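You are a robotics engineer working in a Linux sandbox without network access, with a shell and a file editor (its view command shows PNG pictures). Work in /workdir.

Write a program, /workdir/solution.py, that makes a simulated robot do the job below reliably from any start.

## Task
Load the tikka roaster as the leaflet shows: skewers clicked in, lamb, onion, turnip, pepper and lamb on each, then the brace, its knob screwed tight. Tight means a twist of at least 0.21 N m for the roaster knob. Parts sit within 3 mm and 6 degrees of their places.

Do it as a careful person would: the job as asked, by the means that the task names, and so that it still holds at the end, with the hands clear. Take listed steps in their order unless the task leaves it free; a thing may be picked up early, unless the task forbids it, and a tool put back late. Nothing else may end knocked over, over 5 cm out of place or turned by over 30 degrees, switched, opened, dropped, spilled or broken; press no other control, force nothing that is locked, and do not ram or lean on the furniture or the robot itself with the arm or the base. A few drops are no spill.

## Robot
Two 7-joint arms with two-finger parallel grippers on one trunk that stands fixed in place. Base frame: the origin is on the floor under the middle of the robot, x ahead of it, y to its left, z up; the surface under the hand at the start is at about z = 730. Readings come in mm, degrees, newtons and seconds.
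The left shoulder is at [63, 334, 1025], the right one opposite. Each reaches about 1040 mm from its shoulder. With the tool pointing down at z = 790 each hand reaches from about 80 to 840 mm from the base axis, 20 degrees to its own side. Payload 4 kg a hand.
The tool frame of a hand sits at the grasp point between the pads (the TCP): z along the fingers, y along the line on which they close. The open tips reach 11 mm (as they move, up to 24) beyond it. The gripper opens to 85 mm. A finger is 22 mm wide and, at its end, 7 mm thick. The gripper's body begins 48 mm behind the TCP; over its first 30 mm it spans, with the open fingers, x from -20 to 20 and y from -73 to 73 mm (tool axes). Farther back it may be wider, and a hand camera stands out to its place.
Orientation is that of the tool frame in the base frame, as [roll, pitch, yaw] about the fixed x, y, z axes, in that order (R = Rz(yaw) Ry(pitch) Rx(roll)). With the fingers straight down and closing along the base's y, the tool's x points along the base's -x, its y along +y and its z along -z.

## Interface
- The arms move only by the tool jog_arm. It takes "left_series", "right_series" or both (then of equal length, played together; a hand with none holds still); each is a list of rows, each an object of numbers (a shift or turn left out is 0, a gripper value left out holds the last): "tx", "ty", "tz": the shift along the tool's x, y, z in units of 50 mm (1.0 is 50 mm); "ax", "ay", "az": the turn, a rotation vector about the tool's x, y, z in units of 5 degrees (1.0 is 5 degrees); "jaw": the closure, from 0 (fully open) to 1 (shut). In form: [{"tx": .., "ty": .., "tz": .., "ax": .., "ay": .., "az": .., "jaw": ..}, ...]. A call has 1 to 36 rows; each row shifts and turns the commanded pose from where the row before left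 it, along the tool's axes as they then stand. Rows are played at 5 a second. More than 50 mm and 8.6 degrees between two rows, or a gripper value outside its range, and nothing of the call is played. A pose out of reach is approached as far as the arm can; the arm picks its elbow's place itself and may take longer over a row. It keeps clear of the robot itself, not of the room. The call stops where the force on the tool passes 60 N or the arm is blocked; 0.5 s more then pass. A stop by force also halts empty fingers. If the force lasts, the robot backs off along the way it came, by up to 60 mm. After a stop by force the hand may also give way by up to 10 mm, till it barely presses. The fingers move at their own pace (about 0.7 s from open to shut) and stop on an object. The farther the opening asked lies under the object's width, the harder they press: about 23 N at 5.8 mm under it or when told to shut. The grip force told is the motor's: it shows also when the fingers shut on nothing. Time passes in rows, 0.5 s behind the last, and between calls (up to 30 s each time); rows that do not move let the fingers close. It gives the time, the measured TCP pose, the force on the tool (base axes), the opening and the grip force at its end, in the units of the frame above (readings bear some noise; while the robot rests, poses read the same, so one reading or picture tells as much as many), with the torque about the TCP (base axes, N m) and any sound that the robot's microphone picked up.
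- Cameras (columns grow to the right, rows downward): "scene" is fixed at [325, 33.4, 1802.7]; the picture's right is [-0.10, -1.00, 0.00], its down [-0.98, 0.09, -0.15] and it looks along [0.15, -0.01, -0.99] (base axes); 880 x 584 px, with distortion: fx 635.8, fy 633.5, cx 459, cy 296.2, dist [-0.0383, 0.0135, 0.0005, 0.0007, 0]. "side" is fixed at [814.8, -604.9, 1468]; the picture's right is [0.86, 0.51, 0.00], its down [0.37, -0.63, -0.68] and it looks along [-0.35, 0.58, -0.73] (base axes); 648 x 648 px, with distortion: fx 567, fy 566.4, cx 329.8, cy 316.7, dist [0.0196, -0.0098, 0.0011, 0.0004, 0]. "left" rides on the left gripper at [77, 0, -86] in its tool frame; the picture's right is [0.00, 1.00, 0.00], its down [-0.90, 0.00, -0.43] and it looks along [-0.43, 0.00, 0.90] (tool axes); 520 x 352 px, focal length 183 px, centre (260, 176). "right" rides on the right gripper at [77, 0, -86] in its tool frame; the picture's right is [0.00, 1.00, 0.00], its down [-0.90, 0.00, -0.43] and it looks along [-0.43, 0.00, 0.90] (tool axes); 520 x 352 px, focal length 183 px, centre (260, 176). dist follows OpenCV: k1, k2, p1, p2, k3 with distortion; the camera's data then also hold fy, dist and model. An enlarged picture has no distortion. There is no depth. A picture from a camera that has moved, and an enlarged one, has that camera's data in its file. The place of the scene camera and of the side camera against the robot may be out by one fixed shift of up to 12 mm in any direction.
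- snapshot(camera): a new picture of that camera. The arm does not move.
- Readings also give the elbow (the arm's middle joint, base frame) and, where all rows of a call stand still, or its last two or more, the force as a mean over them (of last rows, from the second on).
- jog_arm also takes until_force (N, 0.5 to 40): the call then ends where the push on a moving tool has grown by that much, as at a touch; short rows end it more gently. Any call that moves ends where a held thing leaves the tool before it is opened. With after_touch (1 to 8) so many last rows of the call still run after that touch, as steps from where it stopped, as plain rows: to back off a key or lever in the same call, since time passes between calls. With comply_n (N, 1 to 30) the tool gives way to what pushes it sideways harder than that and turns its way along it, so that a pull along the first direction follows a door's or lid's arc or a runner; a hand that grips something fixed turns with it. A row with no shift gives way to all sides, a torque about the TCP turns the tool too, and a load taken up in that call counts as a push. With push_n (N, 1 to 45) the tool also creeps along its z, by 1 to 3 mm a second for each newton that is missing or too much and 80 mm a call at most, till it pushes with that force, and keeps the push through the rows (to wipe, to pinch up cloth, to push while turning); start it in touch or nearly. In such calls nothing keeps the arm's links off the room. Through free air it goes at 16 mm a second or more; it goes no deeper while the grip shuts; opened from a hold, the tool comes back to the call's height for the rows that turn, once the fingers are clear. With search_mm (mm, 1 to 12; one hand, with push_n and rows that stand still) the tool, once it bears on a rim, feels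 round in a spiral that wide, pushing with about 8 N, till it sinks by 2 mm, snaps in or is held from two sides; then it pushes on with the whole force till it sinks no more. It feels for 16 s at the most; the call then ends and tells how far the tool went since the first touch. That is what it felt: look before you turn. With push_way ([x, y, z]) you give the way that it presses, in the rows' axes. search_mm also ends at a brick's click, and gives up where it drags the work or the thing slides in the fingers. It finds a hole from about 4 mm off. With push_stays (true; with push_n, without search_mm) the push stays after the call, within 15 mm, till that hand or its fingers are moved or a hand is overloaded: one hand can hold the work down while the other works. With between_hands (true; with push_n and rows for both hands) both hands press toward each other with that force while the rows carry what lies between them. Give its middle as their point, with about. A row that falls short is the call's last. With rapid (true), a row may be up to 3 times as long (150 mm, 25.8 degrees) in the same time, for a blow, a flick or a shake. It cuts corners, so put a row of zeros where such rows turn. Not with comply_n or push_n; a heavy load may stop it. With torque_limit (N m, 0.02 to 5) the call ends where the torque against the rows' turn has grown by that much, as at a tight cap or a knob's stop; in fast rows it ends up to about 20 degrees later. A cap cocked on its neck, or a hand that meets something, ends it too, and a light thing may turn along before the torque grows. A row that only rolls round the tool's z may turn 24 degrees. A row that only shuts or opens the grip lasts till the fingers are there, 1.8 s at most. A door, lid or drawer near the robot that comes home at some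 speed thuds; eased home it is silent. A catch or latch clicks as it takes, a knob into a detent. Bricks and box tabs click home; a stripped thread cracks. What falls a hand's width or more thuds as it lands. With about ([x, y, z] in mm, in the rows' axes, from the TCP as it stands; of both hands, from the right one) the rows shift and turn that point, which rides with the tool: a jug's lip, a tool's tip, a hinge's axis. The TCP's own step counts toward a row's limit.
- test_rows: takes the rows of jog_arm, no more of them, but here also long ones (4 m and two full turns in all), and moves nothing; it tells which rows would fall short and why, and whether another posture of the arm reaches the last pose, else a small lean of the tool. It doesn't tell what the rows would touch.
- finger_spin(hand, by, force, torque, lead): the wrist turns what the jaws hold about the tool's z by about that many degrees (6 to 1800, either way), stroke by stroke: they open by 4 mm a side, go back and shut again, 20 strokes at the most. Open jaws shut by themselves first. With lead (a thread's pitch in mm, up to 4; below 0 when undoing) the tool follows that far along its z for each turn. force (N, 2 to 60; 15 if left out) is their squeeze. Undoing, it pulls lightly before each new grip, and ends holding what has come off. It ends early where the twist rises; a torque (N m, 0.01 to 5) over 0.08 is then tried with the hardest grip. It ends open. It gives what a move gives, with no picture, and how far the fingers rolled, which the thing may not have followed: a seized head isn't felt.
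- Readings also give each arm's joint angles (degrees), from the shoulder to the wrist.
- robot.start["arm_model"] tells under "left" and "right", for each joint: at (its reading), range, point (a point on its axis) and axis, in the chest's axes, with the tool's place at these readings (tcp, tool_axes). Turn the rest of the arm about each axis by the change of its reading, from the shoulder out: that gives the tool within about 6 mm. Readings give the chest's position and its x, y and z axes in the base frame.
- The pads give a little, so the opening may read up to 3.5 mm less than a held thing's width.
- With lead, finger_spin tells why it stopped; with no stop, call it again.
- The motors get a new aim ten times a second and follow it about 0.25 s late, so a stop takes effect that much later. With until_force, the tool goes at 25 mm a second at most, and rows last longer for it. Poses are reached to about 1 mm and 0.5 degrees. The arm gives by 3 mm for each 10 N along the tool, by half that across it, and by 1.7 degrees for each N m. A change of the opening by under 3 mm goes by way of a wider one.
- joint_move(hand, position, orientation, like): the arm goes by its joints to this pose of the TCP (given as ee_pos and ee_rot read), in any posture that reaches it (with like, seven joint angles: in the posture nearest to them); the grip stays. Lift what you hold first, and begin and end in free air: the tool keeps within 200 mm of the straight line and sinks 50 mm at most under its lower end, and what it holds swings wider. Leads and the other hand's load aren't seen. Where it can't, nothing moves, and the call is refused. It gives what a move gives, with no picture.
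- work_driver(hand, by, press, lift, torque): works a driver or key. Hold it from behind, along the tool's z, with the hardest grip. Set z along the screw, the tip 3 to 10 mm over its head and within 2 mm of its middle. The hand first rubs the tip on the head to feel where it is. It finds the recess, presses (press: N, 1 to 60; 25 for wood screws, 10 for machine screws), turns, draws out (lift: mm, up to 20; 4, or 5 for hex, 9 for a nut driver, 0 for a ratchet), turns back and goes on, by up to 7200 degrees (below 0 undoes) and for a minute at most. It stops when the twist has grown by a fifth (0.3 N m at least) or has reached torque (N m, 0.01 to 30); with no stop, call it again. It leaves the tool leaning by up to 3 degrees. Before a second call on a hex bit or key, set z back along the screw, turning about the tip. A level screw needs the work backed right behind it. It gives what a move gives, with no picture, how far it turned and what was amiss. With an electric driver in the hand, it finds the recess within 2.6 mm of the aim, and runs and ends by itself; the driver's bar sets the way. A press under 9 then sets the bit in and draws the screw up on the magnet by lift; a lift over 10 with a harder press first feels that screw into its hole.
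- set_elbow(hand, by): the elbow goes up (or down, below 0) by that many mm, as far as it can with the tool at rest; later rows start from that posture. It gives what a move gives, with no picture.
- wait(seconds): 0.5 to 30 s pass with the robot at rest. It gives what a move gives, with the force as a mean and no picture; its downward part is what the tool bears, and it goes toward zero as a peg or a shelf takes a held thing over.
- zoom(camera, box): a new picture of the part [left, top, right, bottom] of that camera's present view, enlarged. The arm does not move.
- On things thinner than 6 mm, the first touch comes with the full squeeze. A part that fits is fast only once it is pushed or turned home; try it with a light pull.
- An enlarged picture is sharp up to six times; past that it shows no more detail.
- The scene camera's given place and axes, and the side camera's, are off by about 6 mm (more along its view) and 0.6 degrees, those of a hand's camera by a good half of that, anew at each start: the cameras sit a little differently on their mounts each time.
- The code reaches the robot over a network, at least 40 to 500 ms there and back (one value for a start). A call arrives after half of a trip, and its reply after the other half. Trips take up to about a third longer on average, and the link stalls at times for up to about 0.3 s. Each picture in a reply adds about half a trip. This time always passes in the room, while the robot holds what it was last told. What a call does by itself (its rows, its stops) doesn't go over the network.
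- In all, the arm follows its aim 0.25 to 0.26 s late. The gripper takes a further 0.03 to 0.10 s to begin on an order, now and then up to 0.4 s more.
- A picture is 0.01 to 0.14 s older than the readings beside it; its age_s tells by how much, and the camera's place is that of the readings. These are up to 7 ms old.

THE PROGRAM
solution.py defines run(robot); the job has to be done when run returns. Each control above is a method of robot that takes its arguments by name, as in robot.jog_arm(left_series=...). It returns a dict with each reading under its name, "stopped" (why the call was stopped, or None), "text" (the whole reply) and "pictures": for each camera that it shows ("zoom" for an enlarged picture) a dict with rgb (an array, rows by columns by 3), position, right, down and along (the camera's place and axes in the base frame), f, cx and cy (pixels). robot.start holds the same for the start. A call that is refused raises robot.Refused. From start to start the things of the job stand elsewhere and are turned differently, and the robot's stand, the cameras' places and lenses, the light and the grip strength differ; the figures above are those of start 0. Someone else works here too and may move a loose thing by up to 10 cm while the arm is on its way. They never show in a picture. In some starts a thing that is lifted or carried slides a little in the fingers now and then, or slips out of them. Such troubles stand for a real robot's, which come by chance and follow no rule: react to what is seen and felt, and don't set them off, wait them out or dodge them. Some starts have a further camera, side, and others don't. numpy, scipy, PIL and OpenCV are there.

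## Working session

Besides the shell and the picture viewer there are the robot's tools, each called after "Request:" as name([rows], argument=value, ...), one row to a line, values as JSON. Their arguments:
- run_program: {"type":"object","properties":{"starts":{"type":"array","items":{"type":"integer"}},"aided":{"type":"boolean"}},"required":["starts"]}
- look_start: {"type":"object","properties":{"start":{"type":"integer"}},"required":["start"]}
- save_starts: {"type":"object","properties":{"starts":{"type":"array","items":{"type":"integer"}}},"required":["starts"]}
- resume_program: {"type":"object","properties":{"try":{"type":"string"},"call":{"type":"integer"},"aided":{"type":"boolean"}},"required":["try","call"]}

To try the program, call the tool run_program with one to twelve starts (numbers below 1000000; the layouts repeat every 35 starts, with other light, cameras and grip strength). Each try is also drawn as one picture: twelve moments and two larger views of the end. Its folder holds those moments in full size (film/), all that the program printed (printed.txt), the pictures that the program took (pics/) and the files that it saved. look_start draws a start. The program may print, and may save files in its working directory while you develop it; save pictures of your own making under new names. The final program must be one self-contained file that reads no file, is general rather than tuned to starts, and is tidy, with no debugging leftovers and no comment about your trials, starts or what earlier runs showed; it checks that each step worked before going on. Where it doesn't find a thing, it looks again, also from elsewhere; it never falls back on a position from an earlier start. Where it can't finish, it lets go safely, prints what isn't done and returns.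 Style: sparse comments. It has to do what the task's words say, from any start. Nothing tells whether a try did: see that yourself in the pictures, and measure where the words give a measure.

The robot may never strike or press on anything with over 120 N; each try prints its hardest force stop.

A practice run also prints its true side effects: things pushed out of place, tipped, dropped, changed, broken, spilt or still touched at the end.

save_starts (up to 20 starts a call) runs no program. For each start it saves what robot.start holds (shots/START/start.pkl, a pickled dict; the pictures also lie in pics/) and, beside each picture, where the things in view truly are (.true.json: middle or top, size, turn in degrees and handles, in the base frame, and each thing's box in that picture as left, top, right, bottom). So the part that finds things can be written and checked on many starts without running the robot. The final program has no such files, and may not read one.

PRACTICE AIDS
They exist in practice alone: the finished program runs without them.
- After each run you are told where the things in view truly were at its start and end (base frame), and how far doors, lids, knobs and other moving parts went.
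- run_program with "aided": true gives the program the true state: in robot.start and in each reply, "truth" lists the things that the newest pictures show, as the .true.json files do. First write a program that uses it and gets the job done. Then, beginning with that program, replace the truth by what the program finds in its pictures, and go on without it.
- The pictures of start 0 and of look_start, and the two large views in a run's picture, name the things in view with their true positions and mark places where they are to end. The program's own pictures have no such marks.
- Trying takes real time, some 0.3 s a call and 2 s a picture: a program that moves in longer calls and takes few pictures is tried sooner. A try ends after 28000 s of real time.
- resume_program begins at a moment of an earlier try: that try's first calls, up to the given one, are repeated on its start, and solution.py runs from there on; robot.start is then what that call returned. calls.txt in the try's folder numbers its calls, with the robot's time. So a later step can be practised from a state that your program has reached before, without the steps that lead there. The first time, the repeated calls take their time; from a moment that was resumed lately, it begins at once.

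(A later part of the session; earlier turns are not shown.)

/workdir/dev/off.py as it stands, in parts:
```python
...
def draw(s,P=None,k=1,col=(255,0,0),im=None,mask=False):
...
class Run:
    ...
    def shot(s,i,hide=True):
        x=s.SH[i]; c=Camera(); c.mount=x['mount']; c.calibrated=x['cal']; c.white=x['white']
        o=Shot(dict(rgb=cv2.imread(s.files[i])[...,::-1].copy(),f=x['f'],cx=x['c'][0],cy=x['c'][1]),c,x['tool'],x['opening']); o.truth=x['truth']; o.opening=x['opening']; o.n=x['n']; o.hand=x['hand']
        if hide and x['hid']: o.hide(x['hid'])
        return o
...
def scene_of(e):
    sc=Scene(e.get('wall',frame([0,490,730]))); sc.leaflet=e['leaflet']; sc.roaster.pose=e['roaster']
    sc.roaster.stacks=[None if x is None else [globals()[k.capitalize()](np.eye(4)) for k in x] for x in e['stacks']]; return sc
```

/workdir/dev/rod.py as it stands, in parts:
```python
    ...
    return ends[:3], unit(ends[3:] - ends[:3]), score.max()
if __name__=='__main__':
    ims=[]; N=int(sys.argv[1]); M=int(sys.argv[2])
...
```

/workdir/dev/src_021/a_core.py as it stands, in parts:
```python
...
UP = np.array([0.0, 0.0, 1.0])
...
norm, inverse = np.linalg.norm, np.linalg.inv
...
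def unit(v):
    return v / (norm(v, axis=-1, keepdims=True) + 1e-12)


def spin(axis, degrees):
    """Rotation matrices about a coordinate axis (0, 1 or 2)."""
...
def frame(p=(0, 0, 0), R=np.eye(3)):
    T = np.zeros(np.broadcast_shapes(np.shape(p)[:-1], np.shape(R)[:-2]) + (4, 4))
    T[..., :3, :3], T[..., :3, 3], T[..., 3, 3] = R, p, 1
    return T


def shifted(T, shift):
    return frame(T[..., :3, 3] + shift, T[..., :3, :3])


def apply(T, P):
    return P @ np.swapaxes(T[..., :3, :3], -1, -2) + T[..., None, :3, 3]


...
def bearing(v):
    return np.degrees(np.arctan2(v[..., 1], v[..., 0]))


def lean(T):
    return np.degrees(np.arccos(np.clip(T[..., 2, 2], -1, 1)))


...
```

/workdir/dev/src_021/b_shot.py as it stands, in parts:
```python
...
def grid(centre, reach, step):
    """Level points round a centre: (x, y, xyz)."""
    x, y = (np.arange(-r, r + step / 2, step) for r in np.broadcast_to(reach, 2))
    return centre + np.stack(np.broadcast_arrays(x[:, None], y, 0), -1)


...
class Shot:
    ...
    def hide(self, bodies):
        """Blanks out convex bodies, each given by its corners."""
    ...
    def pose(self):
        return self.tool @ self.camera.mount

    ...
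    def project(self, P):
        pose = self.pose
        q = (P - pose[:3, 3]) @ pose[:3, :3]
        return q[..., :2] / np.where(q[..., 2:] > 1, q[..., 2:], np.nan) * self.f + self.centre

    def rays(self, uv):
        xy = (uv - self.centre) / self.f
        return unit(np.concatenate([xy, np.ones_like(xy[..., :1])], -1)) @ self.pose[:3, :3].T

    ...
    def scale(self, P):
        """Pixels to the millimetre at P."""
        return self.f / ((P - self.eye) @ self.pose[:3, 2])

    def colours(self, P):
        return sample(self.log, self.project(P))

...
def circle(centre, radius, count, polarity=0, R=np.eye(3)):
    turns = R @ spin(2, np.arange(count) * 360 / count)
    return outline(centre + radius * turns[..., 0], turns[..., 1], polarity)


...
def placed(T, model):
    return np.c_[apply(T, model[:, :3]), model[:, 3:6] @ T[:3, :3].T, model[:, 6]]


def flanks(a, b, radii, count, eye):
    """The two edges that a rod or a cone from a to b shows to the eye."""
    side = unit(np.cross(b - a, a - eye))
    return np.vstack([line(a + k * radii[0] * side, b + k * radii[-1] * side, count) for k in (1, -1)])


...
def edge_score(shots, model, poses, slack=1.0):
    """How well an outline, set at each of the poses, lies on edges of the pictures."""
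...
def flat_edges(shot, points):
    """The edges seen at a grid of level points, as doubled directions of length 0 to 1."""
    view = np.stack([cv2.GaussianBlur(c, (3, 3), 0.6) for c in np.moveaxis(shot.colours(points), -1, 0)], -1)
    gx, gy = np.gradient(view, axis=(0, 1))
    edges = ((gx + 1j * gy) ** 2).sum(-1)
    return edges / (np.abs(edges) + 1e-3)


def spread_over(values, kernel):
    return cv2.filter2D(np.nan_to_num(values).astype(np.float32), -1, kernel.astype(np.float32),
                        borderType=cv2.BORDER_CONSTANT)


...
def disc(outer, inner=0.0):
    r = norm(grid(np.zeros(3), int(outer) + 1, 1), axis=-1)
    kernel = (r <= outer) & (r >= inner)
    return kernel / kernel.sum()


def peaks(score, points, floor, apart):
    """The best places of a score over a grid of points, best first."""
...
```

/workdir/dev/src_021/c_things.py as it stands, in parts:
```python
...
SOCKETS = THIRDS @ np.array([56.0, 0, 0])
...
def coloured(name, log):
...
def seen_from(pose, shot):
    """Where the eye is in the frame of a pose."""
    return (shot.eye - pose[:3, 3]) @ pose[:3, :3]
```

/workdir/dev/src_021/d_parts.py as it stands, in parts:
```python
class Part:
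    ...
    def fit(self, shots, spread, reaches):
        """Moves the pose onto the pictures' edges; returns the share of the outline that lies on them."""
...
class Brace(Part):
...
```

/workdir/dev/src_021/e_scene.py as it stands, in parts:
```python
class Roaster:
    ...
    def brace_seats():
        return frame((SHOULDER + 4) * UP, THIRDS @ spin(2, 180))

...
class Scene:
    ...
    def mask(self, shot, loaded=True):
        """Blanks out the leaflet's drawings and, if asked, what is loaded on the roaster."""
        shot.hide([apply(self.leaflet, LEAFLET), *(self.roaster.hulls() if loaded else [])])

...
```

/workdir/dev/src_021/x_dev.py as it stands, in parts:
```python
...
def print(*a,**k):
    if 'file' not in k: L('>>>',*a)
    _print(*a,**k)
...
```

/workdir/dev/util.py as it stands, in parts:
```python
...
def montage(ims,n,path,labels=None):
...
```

View /workdir/v/a.png

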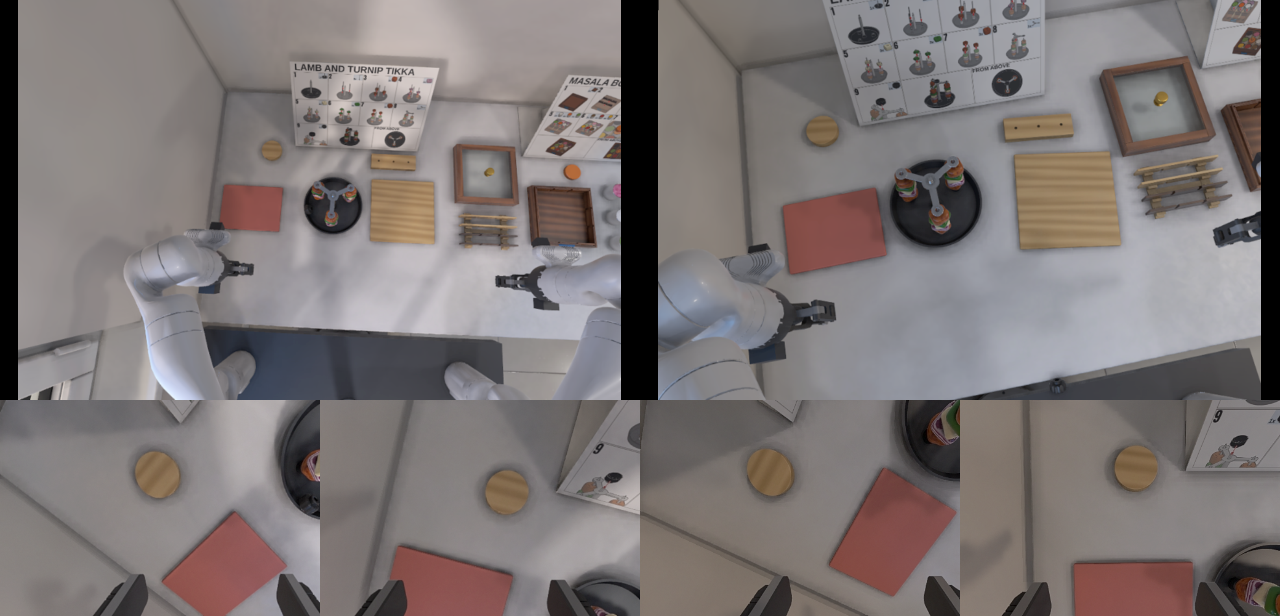

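```bash
cd /workdir && for r in 018_start16 019_start11 019_start34 019_start5 017_start3; do echo "== $r"; grep -vE "swing|roaster q|route" runs/$r/log.txt | grep -B5 -A3 "left the fingers" | cut -c1-165 | head -10; done; echo; awk '$1>170 && $1<252' runs/021_start28/log.txt | grep -vE "swing|roaster q|route|picking|locate" | cut -c1-170; cat src/x_dev.py | sed -n '95,152p'
```

```text
== 018_start16
 190.9  111   picking skewer cost 0.65 r [ 712.  -188.2  881.1] h46 t22 open 20 held [-38.3  -0.  113.2] skew 0  0.3s
 198.2  115   at grip off [1.2 0.4 0.8]
 199.7  116   grasp skewer w 4.7 F 31.3 force [ 0.  -0.9  0.8]
 205.4  120   follow skewer  d [0. 0. 0.] turn [0. 0. 0.] [0.65]  pic 40
 208.1  122    jog_arm heard: thud | stopped in row 7 (right hand): the held thing left the tool [ 617.9  118.7 1047.1] F [ 0.8  0.8 -3.1]
 208.1  122 >>> Trying again: the skewer left the fingers.
 210.5  126 SURVEY
 235.3  149 stock lam[482 296]0.2 lam[552 450]0.1 lam[348 276]0.1 lam[336  96]0.3 lam[614 330]0.3 lam[638 226]0.2 oni[ 352 -286]0.1 oni[394 150]0.4 oni[ 526 -166]0.2
 235.3  149 SURVEY
== 019_start11
 946.0  620   locate brace True [804.6 316.6 752.2] d [-0.1  0.4  1. ] lean 0 [0.75, 0.94]  pic 179
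 946.0  620   picking brace cost 2.01 l [771.5 302.3 773.6] h23 t12 open 26 held [30.7  0.  28.4] skew 0  0.1s
 954.2  624   at grip off [-1.3  0.2 -3.2]
 955.7  625   grasp brace w 12.1 F 37.1 force [ 0.5 -0.1  2.9]
 958.2  626    jog_arm | stopped in row 10 (left hand): the held thing left the tool [749.3 290.5 943.7] F [ 2.  -0.5  5.5]
 958.2  626 >>> Trying again: the brace left the fingers.
 961.6  628 LOOK brace [804.6 316.6 752.2]
 986.4  641   found Brace[796 315 752]0.2 FallenBrace[797 315 752]0.5 pic 180 23s
 986.4  641 CHOOSE Brace [796.  314.6 752.4] doubt 0.25 lean 0 left 2
== 019_start34
 614.3  352   locate onion True [ 551.8 -240.8  740.2] d [-0.2  0.2 -0.8] lean 16 ['m0.55 l16'] err [-0.2  0.2  2.2] tilt 0 pic 119
 614.3  352   picking onion cost 3.12 r [ 549.5 -245.4  762.2] h131 t12 open 50 held [-2.4  0.  22.5] skew 0  2.9s
 624.4  356   at grip off [ 0.3 -0.1  0.3]
 627.2  358   grasp onion w 32.9 F 10.7 force [ 0.  -2.1  4.7]
 628.5  359    jog_arm | stopped in row 3 (right hand): the held thing left the tool [ 550.1 -245.   775.5] F [-1.1  0.7  0.9]
 628.5  359 >>> Trying again: the onion left the fingers.
 632.5  361 LOOK onion [ 551.8 -240.8  740.2]
 659.5  374   found Onion[ 552 -238  744]0.6 Onion[ 380 -138  738]0.4 Onion[542  -2 747]0.2 pic 120 14s
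 659.5  374 CHOOSE Onion [541.8  -2.  747. ] doubt 0.22 lean 0 left 14
== 019_start5
1157.2  728   follow brace  d [0. 0. 0.] turn [0. 0. 0.] [0.76]  pic 218
1165.5  735    jog_arm | stopped in row 9 (left hand): touch [540.9  80.4 923.6] F [-0.5 -0.2  0.4]
1165.5  735   enter brace False l [539.5  80.1 906.6] h0 t0 want 0 got 17.0 side [-0.5 -0. ] [1.4 0.3] F [-0.5 -0.2  0.4] sq 25
1165.5  735 >>> The brace didn't go in; looking again.
1167.9  737    jog_arm | stopped in row 1 (left hand): the held thing left the tool [538.7  80.4 945.4] F [-0.1  0.  -0.1]
1167.9  737 >>> Trying again: the brace left the fingers.
1175.3  745   confirm brace False [0.42, 0.19] pic 223
1175.3  745 LOOK brace [570.4  80.2 886. ]
1201.5  759   found pic 224 22s
== 017_start3
 792.4  527   picking lamb cost 0.49 l [645.  309.4 756.3] h11 t12 open 49 held [-2.5  0.  13.1]  0.6s
 796.4  530   locate lamb True [645.  309.4 743. ] d [-0.2 -0.   0. ] lean 0 ['m0.55 l9'] err [-1.  -0.6  0. ] tilt 0 pic 166
 796.4  530   picking lamb cost 0.65 l [644.7 309.4 756.3] h10 t12 open 49 held [-2.5  0.  13.1]  0.6s
 801.7  532   at grip off [-1.4 -3.5  1.3]
 807.6  537   grasp lamb w 32.5 F 3.1 force [0.2 0.6 0.3]
 812.5  539 >>> Trying again: the lamb left the fingers.
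 813.6  540    jog_arm heard: thud | None [512.7 102.4 975.2] F [-0.1  0.7 -0.3]
 813.6  542 CHOOSE lamb [408. 244. 743.] doubt 0.20 lean 0 left 5
 813.6  542   picking lamb cost 0.99 l [408.  244.  754.6] h-27 t-0 open 49 held [ 0.   0.  11.6]  0.9s

 171.6   88   at grip off [1.1 0.6 1. ]
 173.2   89   grasp skewer w 4.7 F 21.1 force [ 0.4 -0.6 -0.2]
 179.6   93   follow skewer  d [0. 0. 0.] turn [0. 0. 0.] [0.76]  pic 33
 183.2   96   follow skewer  d [0. 0. 0.] turn [0. 0. 0.] [0.44]  pic 35
 190.6   99    jog_arm | stopped in row 22 (right hand): touch [510.2  84.2 882.9] F [-0.9 -0.2  2. ]
 190.6   99   enter skewer False r [512.5  82.3 869.1] h48 t20 want 0 got 13.8 side [-0.3 -0.2] [-2.3  1.9] F [-0.9 -0.2  2. ] sq 21
 190.6   99 >>> The skewer didn't go in; looking again.
 207.7  107    jog_arm heard: snap | stopped in row 31 (right hand): touch [512.4  82.2 868.9] F [ 0.3 -0.8  0.7]
 207.7  107   enter skewer True r [512.6  82.4 869.1] h48 t20 want 0 got -0.2 side [0.4 0. ] [-0.2 -0.2] F [ 0.3 -0.8  0.7] sq 22
 213.2  111   confirm skewer True [0.76, 0.86] pic 39
 213.2  111 CHOOSE Skewer [ 696.8 -211.7  761.7] doubt 0.00 lean 0 left 18
 230.6  122   at grip off [0.6 1.7 0.5]
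 232.0  123   grasp skewer w 5.0 F 21.2 force [ 0.2  0.  -1.2]
 237.1  126   follow skewer  d [0. 0. 0.] turn [0. 0. 0.] [0.65]  pic 44
 241.2  129   follow skewer  d [0. 0. 0.] turn [0. 0. 0.] [0.81]  pic 46
 250.3  132    jog_arm heard: snap | stopped in row 29 (right hand): touch [594.1 136.  872.9] F [0.6 0.7 0.3]
 250.3  132   enter skewer True r [594.  136.8 868.6] h64 t20 want 0 got 4.3 side [0.2 0.4] [ 0.1 -0.8] F [0.6 0.7 0.3] sq 21
@wrap(Arm,'grasp')
def _(f,s,p): L('  at grip off',(s.tool-ST['grip'])[:3,3]); return f(s,p)
@wrap(Job,'take_stock')
def _(f,s,*a):
    f(s,*a); L('stock',*['%s%s%.1f'%(p.kind[:3],p.at[:2].round().astype(int),p.doubt) for p in s.scene.parts])
@wrap(Job,'put_down')
def _(f,s,arm): L('PUTDOWN',arm.load.kind); return f(s,arm)
@wrap(Job,'let_go')
def _(f,s,arm): L('LETGO',arm.load.kind); return f(s,arm)
@wrap(Job,'tighten')
def _(f,s,arm):
    z=arm.tool[2,3]
    try: return f(s,arm)
    finally: L('  tighten',s.roaster.tight,'%.1f %.1f'%(z,arm.tool[2,3]))
@wrap(Scene,'find_roaster')
def _(f,s,shots):
    r=f(s,shots); L('FINDROASTER',r,s.roaster.at[:2],'%.0f'%bearing(s.roaster.pose[:3,0]),'pic',shots[0].i); return r
@wrap(Roaster,'find_turn')
def _(f,s,shots,slack,*m):
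    b=s.pose; r=f(s,shots,slack,*m)
    if m and r: L('TURNED %.0f'%turn_between(b,s.pose)[2],'pic',shots[0].i)
    return r
@wrap(Job,'photograph')
def _(f,s): L('SURVEY'); return f(s)
@wrap(Job,'look_again')
def _(f,s,kind,point):
    L('LOOK',kind.kind,point); t=time.time(); n=len(SH); f(s,kind,point); F=[p for p in s.scene.parts if isinstance(p,kind)]
    EV.append(dict(name='again',kind=kind.__name__,point=point,shots=list(range(n,len(SH))),found=[(type(p).__name__,p.pose,p.doubt) for p in F],roaster=s.roaster.pose,stacks=stk(s.roaster),leaflet=s.scene.leaflet,wall=s.scene.wall))
    L('  found',*['%s%s%.1f'%(type(p).__name__,p.middle.round().astype(int),s.scene.doubt(p)) for p in F],'pic',n,'%.0fs'%(time.time()-t))
DROPS={}; RNG=np.random.default_rng()
@wrap(Job,'bring')
def _(f,s,arm,plan,goal,*a):
    k=arm.load.kind
    if DROPS.get(k,0)>0:
        DROPS[k]-=1; u=RNG.random()
        if u<0.2: pass
        elif u<0.45: s.travel(arm,plan.path); arm.move((shifted(arm.tool,np.r_[RNG.uniform(-120,30),RNG.uniform(-150,150),0]),40))
        else:
            s.travel(arm,plan.path); v=RNG.uniform(0,1.6); p=plan.path
            arm.move(*([(p[0]+v*(p[1]-p[0]),35)] if v<1 else [(p[1],35),(p[1]+(v-1)*(p[2]-p[1]),25)]))
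            if v>1: arm.way_out=[p[2],p[1]]
        L('FORCED DROP',k,arm.load.at); arm.set_opening(arm.opening+12); arm.play([{}]*4)
    return f(s,arm,plan,goal,*a)
_init=Job.__init__
def _i(s,robot): _init(s,robot); s.troubles=s.troubles[:2]
Job.__init__=_i
_run=run
def run(robot):
    t=time.time()
    try: _run(robot)
    except Exception: L('CRASH',traceback.format_exc()); _print(traceback.format_exc()[-600:])
    L('END real %.0f'%(time.time()-t))
    for x in SH: x['white']=x.pop('cam').white
    for e in EV:
        if 'scene' in e:
            sc=e['scene']; d=dict(vars(sc)); d['parts']=[(type(p).__name__,dict(vars(p))) for p in sc.parts]; d['misses']=[]; d['roaster']=dict(vars(sc.roaster),stacks=stk(sc.roaster)); e['scene']=d
    pickle.dump((SH,EV,CALLS),open('dev.pkl','wb'))
    _print('\n'*3000)
```

```bash
cd /workdir/dev && python - <<'E'
from off import *
r=Run('021_23'); ims=[]
for i in (205,206,207,208,264,266):
    s=r.shot(i,hide=False); u=s.project(np.array([570.7,75.5,745]))
    im=np.clip((s.rgb/255.)**0.55*300,0,255).astype(np.uint8)
    x0=int(np.clip(u[0]-130,0,260)); y0=int(np.clip(u[1]-110,0,352-220))
    ims.append(cv2.resize(im[y0:y0+220,x0:x0+260],None,fx=2,fy=2,interpolation=cv2.INTER_CUBIC)); print(s.scale(np.array([570.7,75.5,745])), s.eye)
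montage(ims,3,'/workdir/v/a.png')
E
```

```text
0.9767938751693604 [ 586.38  -24.96 1060.06]
0.9906576220846403 [ 424.47   90.24 1082.94]
1.01362981259719 [ 528.54   58.99 1076.74]
0.9733394631997182 [ 485.97  137.28 1060.09]
0.9747179555618684 [ 587.15  -24.83 1059.75]
1.0126508245488786 [ 528.39   59.73 1076.67]
```

View /workdir/v/a.png

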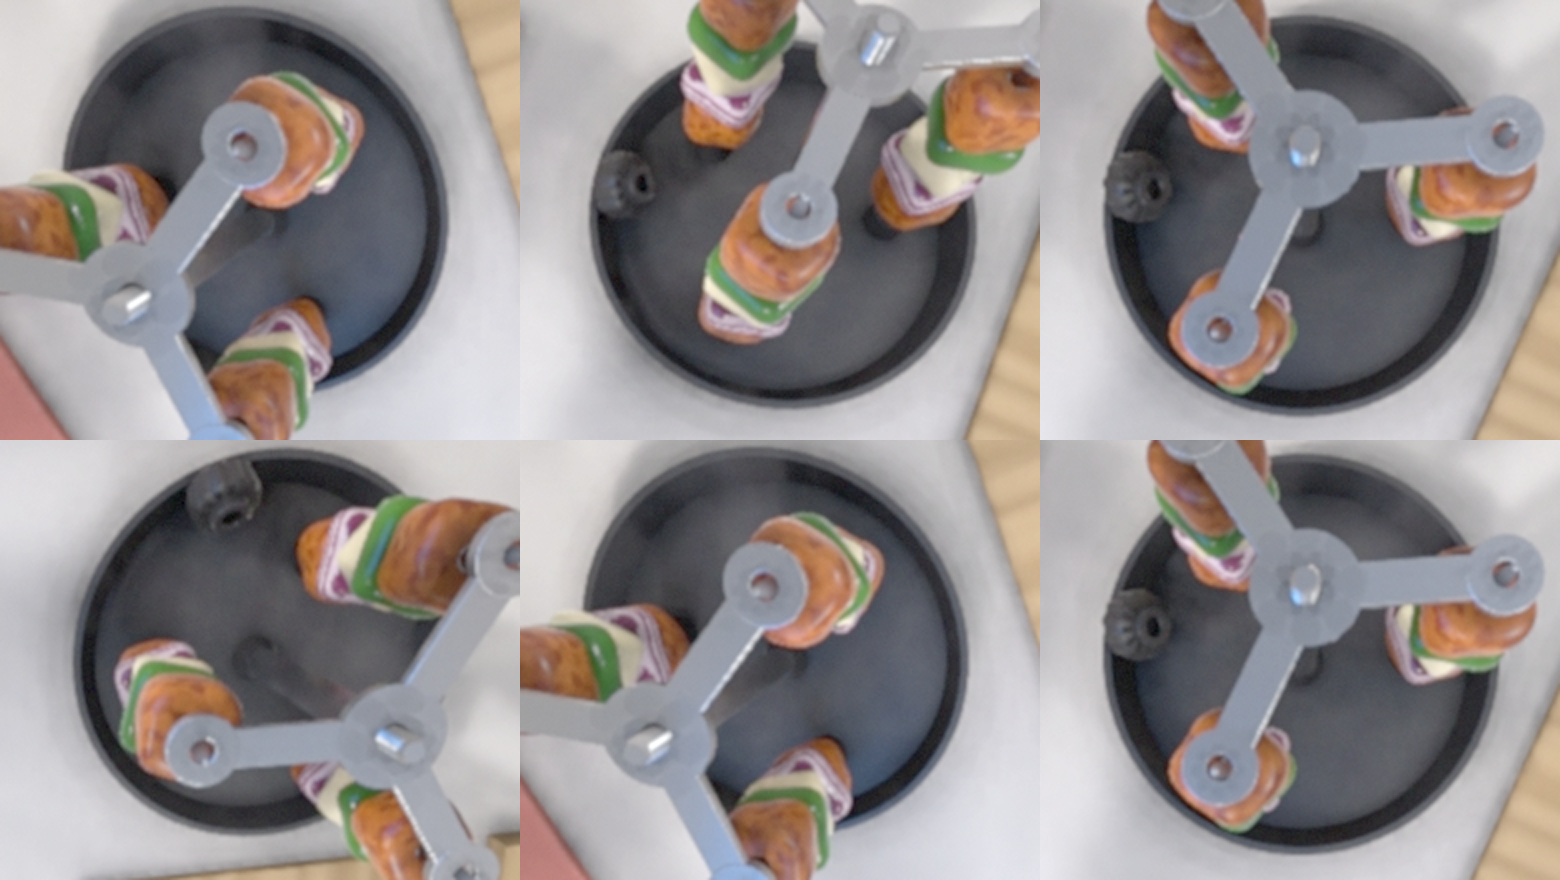

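```bash
cd /workdir/dev && cat ed.py && sed -n 1,94p ../src/x_dev.py
```

```text
def sub(f,a,b):
    f='/workdir/src/'+[x for x in __import__('os').listdir('/workdir/src') if x.startswith(f+'_')][0]
    s=open(f).read(); assert s.count(a)==1,(f,s.count(a),a); open(f,'w').write(s.replace(a,b))
def cut(f,a,b,new):
    """replace from the start of a up to (not including) b"""
    f='/workdir/src/'+[x for x in __import__('os').listdir('/workdir/src') if x.startswith(f+'_')][0]
    s=open(f).read(); assert s.count(a)==1,(f,s.count(a),a); i=s.index(a); j=len(s) if b is None else s.index(b,i+1); open(f,'w').write(s[:i]+new+s[j:])

import pickle, time, traceback, copy, sys, warnings
np.set_printoptions(suppress=True,precision=1,linewidth=200)
warnings.simplefilter('ignore')
LIMIT=1700; EV=[]; SH=[]; LOGF=open('log.txt','w'); ST={'t':0,'n':0,'truth':None,'pics':0}
def L(*a): print('%6.1f %4d'%(ST['t'],ST['n']),*a,file=LOGF,flush=True)
_print=print
def print(*a,**k):
    if 'file' not in k: L('>>>',*a)
    _print(*a,**k)
def wrap(cls,name):
    def deco(f):
        orig=getattr(cls,name); setattr(cls,name,lambda *a,**k:f(orig,*a,**k))
    return deco
def ptxt(T): return '%s h%.0f t%.0f'%(T[:3,3],bearing(T[:3,0]),np.degrees(np.arctan2(T[2,0],-T[2,2])))
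def tru(part):
    T=[t for t in ST['truth'] or [] if part.kind in t['name']]
    if not T: return ''
    t=min(T,key=lambda t:norm(t['centre']-part.at)); return 'err %s tilt %s'%(part.at-t['centre'],t['tilt'])
CALLS=[]; CMD={}
def stk(s): return [None if x is None else [p.kind for p in x] for x in s.stacks]
@wrap(Arm,'call')
def _(f,s,c,**k):
    if ST['t']>LIMIT: raise TimeoutError
    try: r=f(s,c,**k)
    except s.robot.Refused as e: L('REFUSED',c,e,{a:np.round(b) for a,b in k.items() if a in('position','like')},s.joints); raise
    ST['t']=r.get('t',ST['t']); ST['n']+=1; ST['truth']=r.get('truth') if r.get('pictures') else ST['truth']
    if c=='joint_move': CMD[s.name]=frame(k['position'],Rotation.from_euler('xyz',k['orientation'],degrees=True).as_matrix())
    if c=='jog_arm':
        for row in k[s.name+'_series']:
            v=np.array([row.get(a,0) for a in AXES]); CMD[s.name]=CMD.get(s.name,s.tool)@frame(v[:3]*50,rotation(v[3:]*5))
    if r.get('stopped') or c=='finger_spin': CMD[s.name]=s.tool
    CALLS.append((ST['n'],s.name,c,dict(k,cmd=CMD.get(s.name),tool=s.tool,text=r['text'] if r.get('stopped') or c=='finger_spin' else None),{a:b for a,b in r.items() if a.startswith(s.name) or a in('t','stopped')}))
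    h=[l for l in r['text'].splitlines() if l.startswith('heard') or 'reach' in l or 'fingers rolled' in l]
    if h or r.get('stopped'): L('  ',c,*h,'|',str(r.get('stopped')).replace('the force on the tool changed by as much as was asked','touch').split('; the commanded')[0],s.tool[:3,3],'F',s.reading('force'))
    return r
@wrap(Arm,'look')
def _(f,s,*a,**k):
    o=f(s,*a,**k); o.i=len(SH); SH.append(dict(n=ST['n'],hand=s.name,tool=o.tool,opening=s.opening,mount=s.camera.mount,cal=s.camera.calibrated,cam=s.camera,f=o.f,c=o.centre,truth=ST['truth'],hid=[])); return o
@wrap(Shot,'hide')
def _(f,s,b):
    if hasattr(s,'i'): SH[s.i]['hid']+=list(b)
    return f(s,b)
@wrap(Arm,'swing')
def _(f,s,T,q):
    t=ST['t']; q0=s.joints; f(s,T,q); L('  swing',s.name[0],ptxt(T),'dq %.0f off %.0f dt %.1f'%(abs(q-q0).max(),abs(q-s.joints).max(),ST['t']-t))
@wrap(Arm,'grasp')
def _(f,s,p):
    try: f(s,p)
    finally: L('  grasp',p.kind,'w %.1f F %.1f'%(s.opening,s.squeeze),'force',s.reading('force'))
_fo=fit_outline; Q=[]
def fit_outline(*a):
    x,q=_fo(*a); Q.append(round(float(q),2)); return x,q
def ev(name,obj,before,shots,res,**k): EV.append(dict(name=name,kind=type(obj).__name__,before=before,after=obj.pose,shots=[s.i for s in shots],res=res,**k))
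for K in (Skewer,Brace,Knob,Piece,Fallen):
    @wrap(K,'locate')
    def _(f,s,sc,shots):
        b=s.pose; Q.clear(); r=f(s,sc,shots); ev('locate',s,b,shots,r,roaster=sc.roaster.pose,stacks=stk(sc.roaster),leaflet=sc.leaflet); L('  locate',s.kind,r,s.at,'d',s.at-b[:3,3],'lean %.0f'%lean(s.pose),Q,tru(s),'pic',shots[-1].i); return r
@wrap(Part,'follow')
def _(f,s,shot):
        b=shot.tool@s.gripped; Q.clear(); r=f(s,shot); ev('follow',s,b,[shot],r,handle=s.handle); L('  follow',s.kind,'SLID'*int(s.held is not s.gripped),'d',(s.at-b[:3,3])@shot.tool[:3,:3],'turn',turn_between(b,s.pose),Q,tru(s),'pic',shot.i); return r
@wrap(Piece,'measure')
def _(f,s,shots):
    r=f(s,shots); Q.append('m%.2f l%.0f'%(r,lean(s.pose))); return r
@wrap(Roaster,'fit')
def _(f,s,shots,*a,**k):
    b=s.pose; r=f(s,shots,*a,**k); ev('roaster',s,b,shots,r,stacks=stk(s),braced=s.braced)
    L('  roaster q %.2f'%r,s.at[:2],'d',(s.at-b[:3,3])[:2],'%.1f'%turn_between(b,s.pose)[2],'pic',shots[-1].i); return r
@wrap(Roaster,'calibrate')
def _(f,s,cam,shots):
    Q.clear(); r=f(s,cam,shots); e=inverse(MOUNT)@cam.mount; ev('cal',s,s.pose,shots,r); L('calibrate',r,Q,s.at,'%.1f'%bearing(s.pose[:3,0]),e[:3,3],turn_between(MOUNT,cam.mount)); return r
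@wrap(Job,'confirm')
def _(f,s):
    part=s.entering[1]; Q.clear(); r=f(s); L('  confirm',part.kind,r,Q[-2:],'pic',len(SH)-1); EV.append(dict(name='confirm',kind=type(part).__name__,after=part.pose,shots=[len(SH)-1],res=r)); return r
@wrap(Planner,'picking')
def _(f,s,part,goal,*a):
    t=time.time(); p=f(s,part,goal,*a); L('  picking',part.kind,'cost %.2f'%p.cost,*((p.arm.name[0],ptxt(p.path[2]),'open %.0f'%p.opening,'held',p.held[:3,3],'skew %.0f'%((bearing(p.held[1,:3])+45)%90-45),'RELAY'*int(p.relay)) if p.cost<1e9 else ()),'%.1fs'%(time.time()-t))
    if p.cost>4: EV.append(dict(name='hard',scene=copy.deepcopy(s.scene),part=s.scene.parts.index(part),readings={a:b for a,b in s.arms[0].readings.items() if a not in('pictures','truth')}))
    return p
@wrap(Planner,'route')
def _(f,s,arm,path,*a):
    t=time.time(); r=f(s,arm,path,*a); q=arm.joints; c=[]
    for p in r: c.append(round(float(s.route_cost(arm,q,p[None])[0]),1)); q=p
    if len(r)>1 or max(c)>1.5: L('  route',c,'end %.1f'%s.posture_cost(arm,q),arm.joints.round(),q.round(),'%.1fs'%(time.time()-t))
    return r
@wrap(Job,'enter')
def _(f,s,arm,part,goal,seated,h):
    e0=(arm.tool-seated)[:2,3]; r=f(s,arm,part,goal,seated,h); L('  enter',part.kind,r,arm.name[0],ptxt(seated),'want %.0f got %.1f'%(h,arm.tool[2,3]-seated[2,3]),'side',e0,(arm.tool-seated)[:2,3],'F',arm.reading('force'),'sq %.0f'%arm.squeeze); return r
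@wrap(Job,'choose')
def _(f,s,kind):
    p=f(s,kind); L('CHOOSE',type(p).__name__,p.at,'doubt %.2f lean %.0f'%(s.scene.doubt(p),lean(p.pose)),'left',len(s.roaster.lacking())); return p
@wrap(Job,'take')
def _(f,s,arm,part,plan):
    ST['grip']=plan.path[2]; return f(s,arm,part,plan)
```

```bash
cd /workdir/dev && cat > knob.py <<'E'
from off import *
def turned(cylinders, eye, polarity=0):
    """The silhouette of cylinders (radius, bottom, top) round z; polarity 1 expects it darker than its background."""
    model = []
    for radius, bottom, top in cylinders:
        lines = np.vstack([circle(z * UP, radius, int(2.4 * radius)) for z in (bottom, top)]
                          + [flanks((bottom + 1.5) * UP, (top - 1.5) * UP, [radius], int(np.sqrt(1.5*(top - bottom))), eye)])
        outward = (np.cross(lines[:, 3:6], eye) * (lines[:, :3] - (bottom + top) / 2 * UP)).sum(1)
        model.append(np.c_[lines[:, :6], polarity * np.sign(outward)])
    model = np.vstack(model)
    sight = model[:, None, :3] + np.linspace(-24, 24, 24)[:, None] * unit(eye - model[:, None, :3])
    radius, bottom, top = np.transpose(cylinders)
    inside = (norm(sight[..., :2], axis=-1)[..., None] < radius - 0.1) & (sight[..., 2:] > bottom) & (sight[..., 2:] < top)
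    model[inside.any((1, 2))] = np.nan
    return model

class FK(Knob):
    shape = np.array([[15.2, -2, 10], [8.7, -10, -2]])
    lies = np.array([spin(2, heading) @ spin(1, tilt) for tilt in range(0, 181, 18)
                     for heading in np.arange(0, 360, 18 / max(np.sin(np.radians(tilt)), 0.05))])
    def bore(self, eye):
        face = np.vstack([circle(-10 * UP, 4.7, 12, -1), circle(-10 * UP, 8.7, 8)])
        return face if eye[2] < -0.3 * norm(eye) else face * np.nan
    def outline(self, eye):
        return np.vstack([turned(self.shape, eye, 1), self.bore(eye)])
    def likeness(self, shot, poses, slack):
        eye = seen_from(poses[len(poses) // 2], shot)
        rim, bore = turned(self.shape, eye, 1), self.bore(eye)
        score = edge_score([shot], rim[np.isfinite(rim[:, 0])], poses, slack)
        return score + np.isfinite(bore[0, 0]) * 0.4 * (edge_score([shot], bore, poses, slack) - 0.25)
    def drop(self,R):
        radius, bottom, top = self.shape.T
        return np.max(radius * norm(R[2, :2]) - np.minimum(bottom * R[2, 2], top * R[2, 2]))
    def guess(self, shots, floors, reach=10):
        spots = grid(self.at * [1, 1, 0], reach, 2.5).reshape(-1, 1, 3) + np.outer(floors, UP)
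        poses = np.array([frame(spots.reshape(-1, 3) + self.drop(R) * UP, R) for R in self.lies])
        scores = np.array([np.mean([self.likeness(shot, some, 1.8) for shot in shots],0) for some in poses])
        self.scores=scores.max(1)
        self.pose = poses.reshape(-1, 4, 4)[scores.argmax()]
        return scores.max()
if __name__=='__main__':
    ims=[]
    for n,ids,at,floors in (('021_23',[180,181,182,183],(766,452),(730,739)),('021_23',[185,186,187],(771,455),(730,739)),('021_23',[205,206,207,208],(565,152),(734.5,)),('021_28',[182,183,184,185],(748,408),(730,739)),('021_28',[187,188,189],(748,408),(730,739)),('021_15',[178,179],(835,272),(730,739))):
        r=Run(n); S=[r.shot(i) for i in ids]; k=FK(frame([*at,740])); t=time.time(); v=k.guess(S,floors); p0=k.pose
        L=np.round(lean(k.lies)); by=[round(k.scores[L==a].max(),2) for a in range(0,181,18)]
        q=k.fit(S,[3,3,2,8,8,.01],[3,2,1.5])
        print(n,ids[0],'%.2f q %.2f %.1fs'%(v,q,time.time()-t),p0[:3,3],'%.0f'%lean(p0),'->',k.at,'%.0f %.0f'%(lean(k.pose),bearing(k.pose[:3,2])),np.array(by))
        for s in (S+S)[:4]:
            u=s.project(k.at); h=28*s.scale(k.at); K=200/(2*h); s.rgb=np.clip((s.rgb/255.)**0.8*330,0,255).astype(np.uint8)
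            im=draw(s,placed(k.pose,k.outline(seen_from(k.pose,s))),K); ims.append(cv2.getRectSubPix(im,(200,200),tuple(map(float,u*K))))
    cv2.imwrite('/workdir/v/a.png',np.vstack([np.hstack(ims[i:i+8]) for i in range(0,len(ims),8)])[...,::-1])
E
export OMP_NUM_THREADS=1 OPENBLAS_NUM_THREADS=1; python knob.py
```

```text
021_23 180 1.26 q 0.70 2.7s [773.5 457.  740. ] 180 -> [773.14 456.82 739.94] 179 171 [0.96 0.95 0.93 0.92 0.91 1.01 0.92 1.09 1.01 1.13 1.26]
021_23 185 1.25 q 0.55 2.3s [771. 455. 749.] 180 -> [771.46 455.41 748.27] 180 152 [1.   0.99 0.99 1.   0.98 0.85 1.12 1.23 1.18 1.22 1.25]
021_23 205 0.50 q 0.28 2.4s [575.   159.5  752.67] 126 -> [575.28 158.64 752.56] 120 -54 [0.36 0.4  0.39 0.41 0.42 0.42 0.46 0.5  0.49 0.5  0.45]
021_28 182 1.07 q 0.52 2.9s [745.5  410.5  748.17] 126 -> [746.94 410.14 745.86] 134 -1 [1.   0.99 0.99 0.99 0.96 0.94 1.   1.07 1.07 1.   0.98]
021_28 187 1.16 q 0.46 2.7s [748.   408.   757.17] 126 -> [749.   408.43 756.73] 123 41 [1.   1.   1.   1.   0.9  0.75 1.07 1.16 1.1  1.02 0.93]
021_15 178 1.11 q 0.36 1.7s [837.5  274.5  757.17] 126 -> [836.3  274.19 754.84] 123 -135 [1.   0.99 0.99 0.98 0.85 0.78 0.95 1.11 1.07 0.97 0.92]
```

View /workdir/v/a.png

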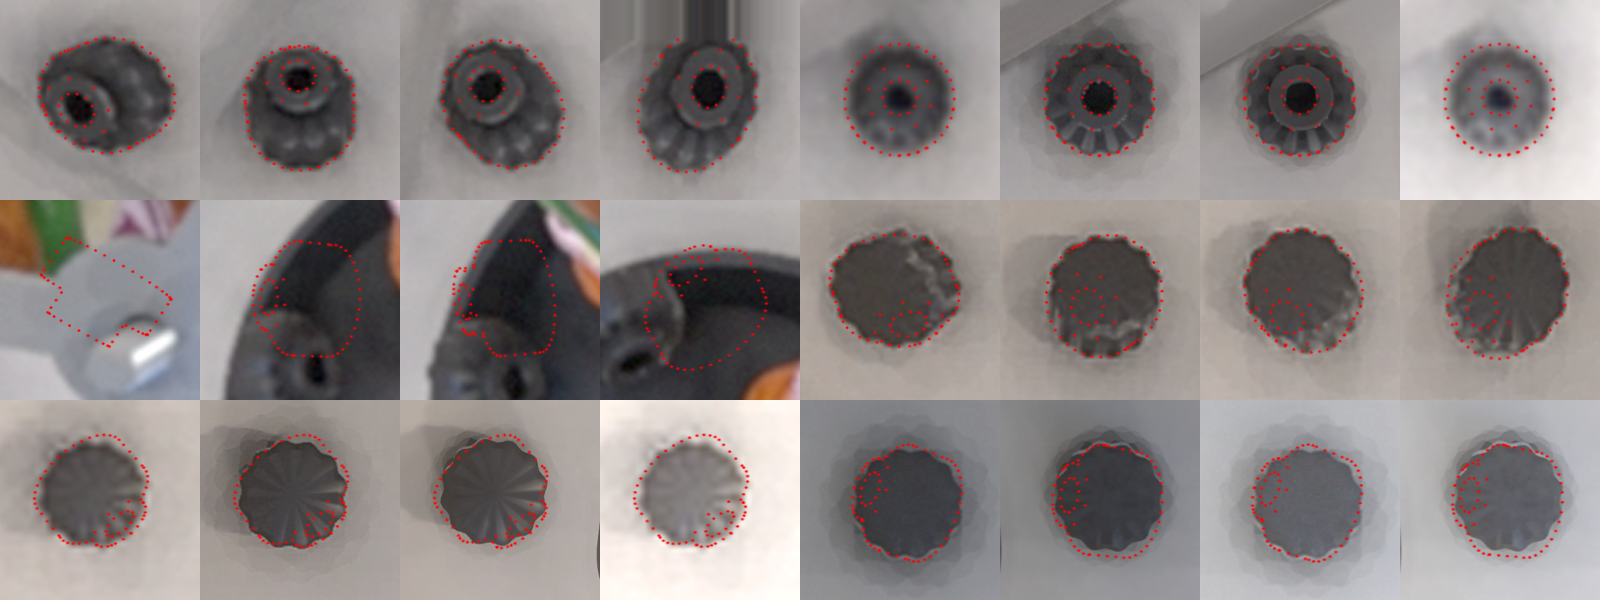

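```bash
cd /workdir/dev && python - <<'E'
s=open('knob.py').read()
a=s.index("    def bore(self"); b=s.index("if __name__")
s=s[:a]+'''    def outline(self, eye):
        bore = circle(-10 * UP, 4.3, 12, -1)
        return np.vstack([turned(self.shape, eye, 1), bore * (1 if eye[2] < -0.4 * norm(eye) else np.nan)])

    def likeness(self, shots, poses, slack):
        """Rates poses that are turned alike by the knob's silhouette and, where that faces the eye, its dark bore."""
        scores = []
        for shot in shots:
            eye = seen_from(poses[len(poses) // 2], shot)
            rim = turned(self.shape, eye, 1)
            rim = rim[np.isfinite(rim[:, 0])]
            light = shot.colours(apply(poses, np.vstack([-10 * UP, circle(-10 * UP, 6.6, 8)[:, :3]]))).mean(-1)
            bore = np.tanh((np.sort(light[:, 1:])[:, 1] - light[:, 0]) / 0.2) - 0.3
            scores.append(edge_score([shot], rim, poses, slack) + 0.3 * (eye[2] < -0.4 * norm(eye)) * np.nan_to_num(bore))
        return np.mean(scores, 0)

    def drop(self,R):
        radius, bottom, top = self.shape.T
        return np.max(radius * norm(R[2, :2]) - np.minimum(bottom * R[2, 2], top * R[2, 2]))
    def guess(self, shots, floors, reach=10):
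        spots = (grid(self.at * [1, 1, 0], reach, 2).reshape(-1, 1, 3) + np.outer(floors, UP)).reshape(-1, 3)
        found = []
        for R in self.lies:
            poses = frame(spots + self.drop(R) * UP, R)
            near = poses[self.likeness(shots, poses, 1.2).argmax()]
            poses = shifted(near, grid(np.zeros(3), 1.5, 0.75).reshape(-1, 3))
            score = self.likeness(shots, poses, 0.5)
            found.append((score.max(), poses[score.argmax()]))
        self.scores=np.array([f[0] for f in found])
        score, self.pose = max(found, key=lambda f: f[0])
        return score
'''+s[b:]
s=s.replace('(565,152)','(555,153)')
open('knob.py','w').write(s)
from off import *
r=Run('021_23')
# triangulate bore in dish
import numpy as np
A=[];B=[]
for i,(x,y) in ((206,(645-520,185)),(207,(1153-1040,187)),(208,(232,520-440))):
    s=r.shot(i,hide=False); u=s.project(np.array([570.7,75.5,745])); x0=int(np.clip(u[0]-130,0,260)); y0=int(np.clip(u[1]-110,0,132))
    d=s.rays(np.array([x0+x/2,y0+y/2])); M=np.eye(3)-np.outer(d,d); A.append(M); B.append(M@s.eye)
print(np.linalg.lstsq(np.vstack(A),np.concatenate(B))[0])
E
export OMP_NUM_THREADS=1 OPENBLAS_NUM_THREADS=1; python knob.py
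```

```text
[555.18 143.79 760.62]
021_23 180 1.20 q 0.76 3.0s [773.25 456.75 740.  ] 180 -> [773.03 456.74 739.96] 179 76 [0.86 0.83 0.79 0.8  0.78 0.71 0.61 0.77 0.73 1.09 1.2 ]
021_23 185 1.07 q 0.57 3.0s [771.75 455.75 749.  ] 180 -> [771.64 455.28 747.94] 179 69 [0.87 0.83 0.84 0.81 0.82 0.63 0.78 0.84 0.9  0.99 1.07]
021_23 205 0.48 q 0.35 2.9s [549.75 151.75 752.67] 126 -> [549.09 151.53 752.17] 120 114 [0.37 0.41 0.39 0.41 0.39 0.36 0.42 0.48 0.39 0.33 0.23]
021_28 182 0.96 q 0.84 3.5s [750. 410. 740.] 0 -> [749.76 410.01 738.16] 3 35 [0.96 0.91 0.91 0.92 0.88 0.76 0.68 0.82 0.82 0.84 0.83]
021_28 187 0.84 q 0.89 4.1s [750. 410. 740.] 0 -> [749.48 410.06 739.39] 3 5 [0.84 0.82 0.81 0.79 0.7  0.59 0.69 0.68 0.75 0.65 0.69]
021_15 178 0.74 q 0.68 1.6s [835.75 270.   742.2 ] 18 -> [835.32 271.11 742.29] 11 123 [0.64 0.74 0.68 0.63 0.55 0.49 0.61 0.58 0.57 0.59 0.56]
```

View /workdir/v/a.png

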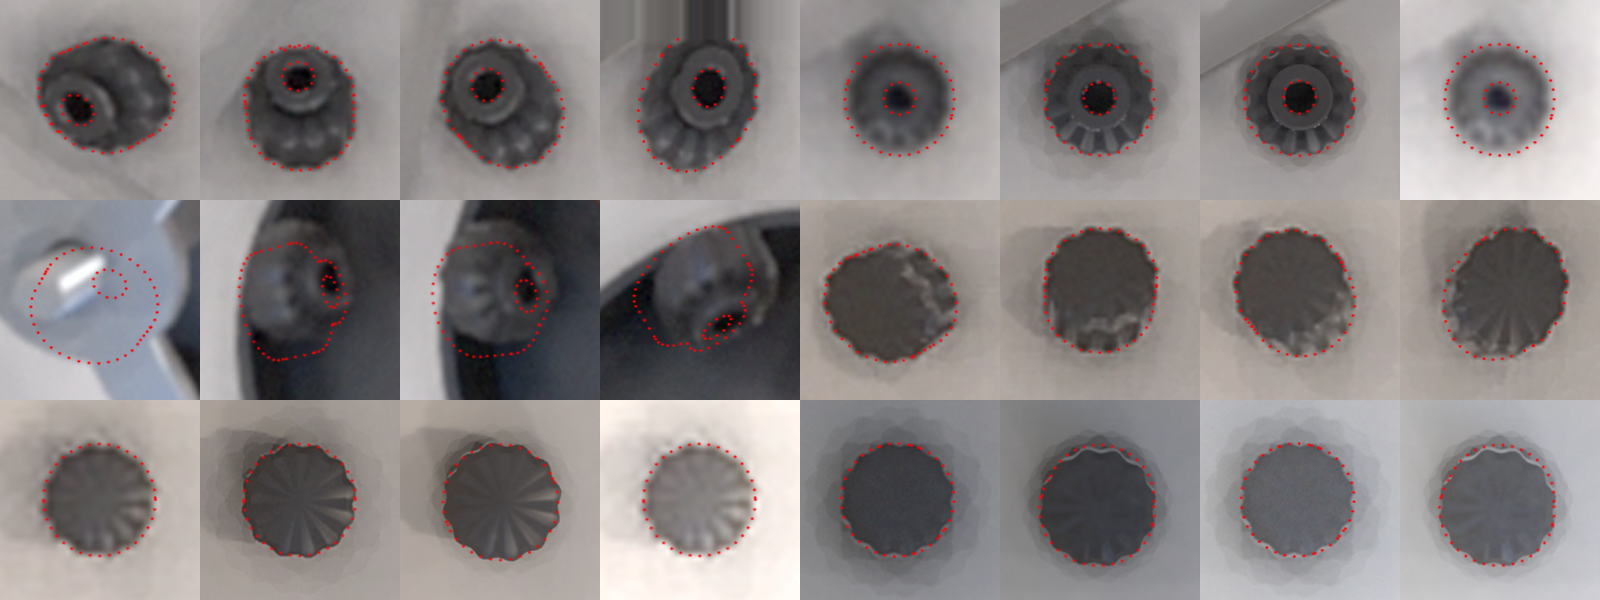

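```bash
cd /workdir && diff -rq src dev/src_021; ls dev | head -80 | tr '\n' ' '
```

```text
c0.py e1.py e2.py e3.py e4.py e5.py ed.py fake.py fit0.py fit1.py fit2.py k0.py k1.py knob.py last.sh lib0.py off.py rod.py s1.py s10.py s11.py s12.py s13.py s14.py s15.py s16.py s17.py s18.py s19.py s2.py s20.py s21.py s22.py s23.py s24.py s25.py s26.py s27.py s3.py s30.py s31.py s32.py s33.py s34.py s35.py s4.py s5.py s6.py s7.py s8.py s9.py src_018 src_019 src_021 sum.py t1.py t2.py t3.py t4.py t5.py t6.py t7.py t8.py t_cal.py truthtab.py util.py x_collect.py 
```

```bash
cd /workdir/dev && cat > knob2.py <<'E'
from knob import *
import knob
_t=knob.turned
knob.turned=lambda c,e,p=0:_t(c,e,0)
r=Run('021_23'); ims=[]; maps=[]
for e in [e for e in r.EV if e['name']=='again' and norm(e['point'][:2]-[570,75])<10][:3]:
    S=[r.shot(i,hide=False) for i in e['shots']]; sc=scene_of(e); sc.roaster.braced=True
    for s in S: sc.mask(s); s.hide(apply(sc.roaster.pose@sc.roaster.brace_seats()[0],Brace.hulls)); s.hide([apply(sc.roaster.pose,np.vstack([circle(at+z*UP,12,8)[:,:3] for z in(4,20)])) for at in [*SOCKETS,0*UP]])
    pts=grid(sc.roaster.at+18*UP,100,1)
    M=[]
    for s in S:
        E=flat_edges(s,pts); E[~coloured('black',s.colours(pts))]=np.nan; K=disc(14)
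        M.append(np.where(np.isfinite(E),spread_over(np.abs(E),K)-np.hypot(spread_over(E.real,K),spread_over(E.imag,K)),np.nan))
    m=np.nansum(M,0)/np.maximum(np.isfinite(M).sum(0),2); m[norm(pts-sc.roaster.at,axis=-1)>86]=0
    P=peaks(m,pts,0.02,30)[:3]; print([(a[:2].round().tolist(),round(float(v),2)) for a,v in P])
    for at,v in P[:2]:
        k=FK(frame(at)); v=k.guess(S,[734.5]); p0=k.pose; q=k.fit(S,[3,3,2,8,8,.01],[3,2,1.5])
        print('  %.2f q %.2f'%(v,q),p0[:3,3],'%.0f'%lean(p0),'->',k.at,'%.0f %.0f'%(lean(k.pose),bearing(k.pose[:3,2])))
        for s in S:
            u=s.project(k.at); h=28*s.scale(k.at); K=200/(2*h); rgb=s.rgb; s.rgb=np.clip((s.rgb/255.)**0.8*430,0,255).astype(np.uint8)
            im=draw(s,placed(k.pose,k.outline(seen_from(k.pose,s))),K,mask=True); s.rgb=rgb; ims.append(cv2.getRectSubPix(im,(200,200),tuple(map(float,u*K))))
cv2.imwrite('/workdir/v/a.png',np.vstack([np.hstack(ims[i:i+8]) for i in range(0,len(ims),8)])[...,::-1])
E
export OMP_NUM_THREADS=1 OPENBLAS_NUM_THREADS=1; python knob2.py
```

```text
[([550.0, 154.0], 0.8), ([580.0, 154.0], 0.55), ([653.0, 73.0], 0.4)]
  0.68 q 0.59 [554.48 151.54 752.67] 126 -> [554.85 151.97 752.6 ] 129 96
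  0.49 q 0.26 [572.48 158.04 752.67] 126 -> [571.73 159.11 753.19] 123 -57
[([550.0, 154.0], 0.79), ([580.0, 155.0], 0.54), ([653.0, 73.0], 0.36)]
  0.68 q 0.52 [554.48 151.54 752.67] 126 -> [554.88 151.88 753.99] 130 94
  0.50 q 0.24 [572.48 158.54 752.67] 126 -> [571.9  158.73 753.32] 126 -52
[([550.0, 154.0], 0.8), ([580.0, 155.0], 0.54), ([653.0, 73.0], 0.39)]
  0.69 q 0.49 [553.73 152.29 752.67] 126 -> [554.64 151.85 753.59] 129 96
  0.50 q 0.31 [572.48 158.54 752.67] 126 -> [572.65 158.12 753.24] 120 -48
```

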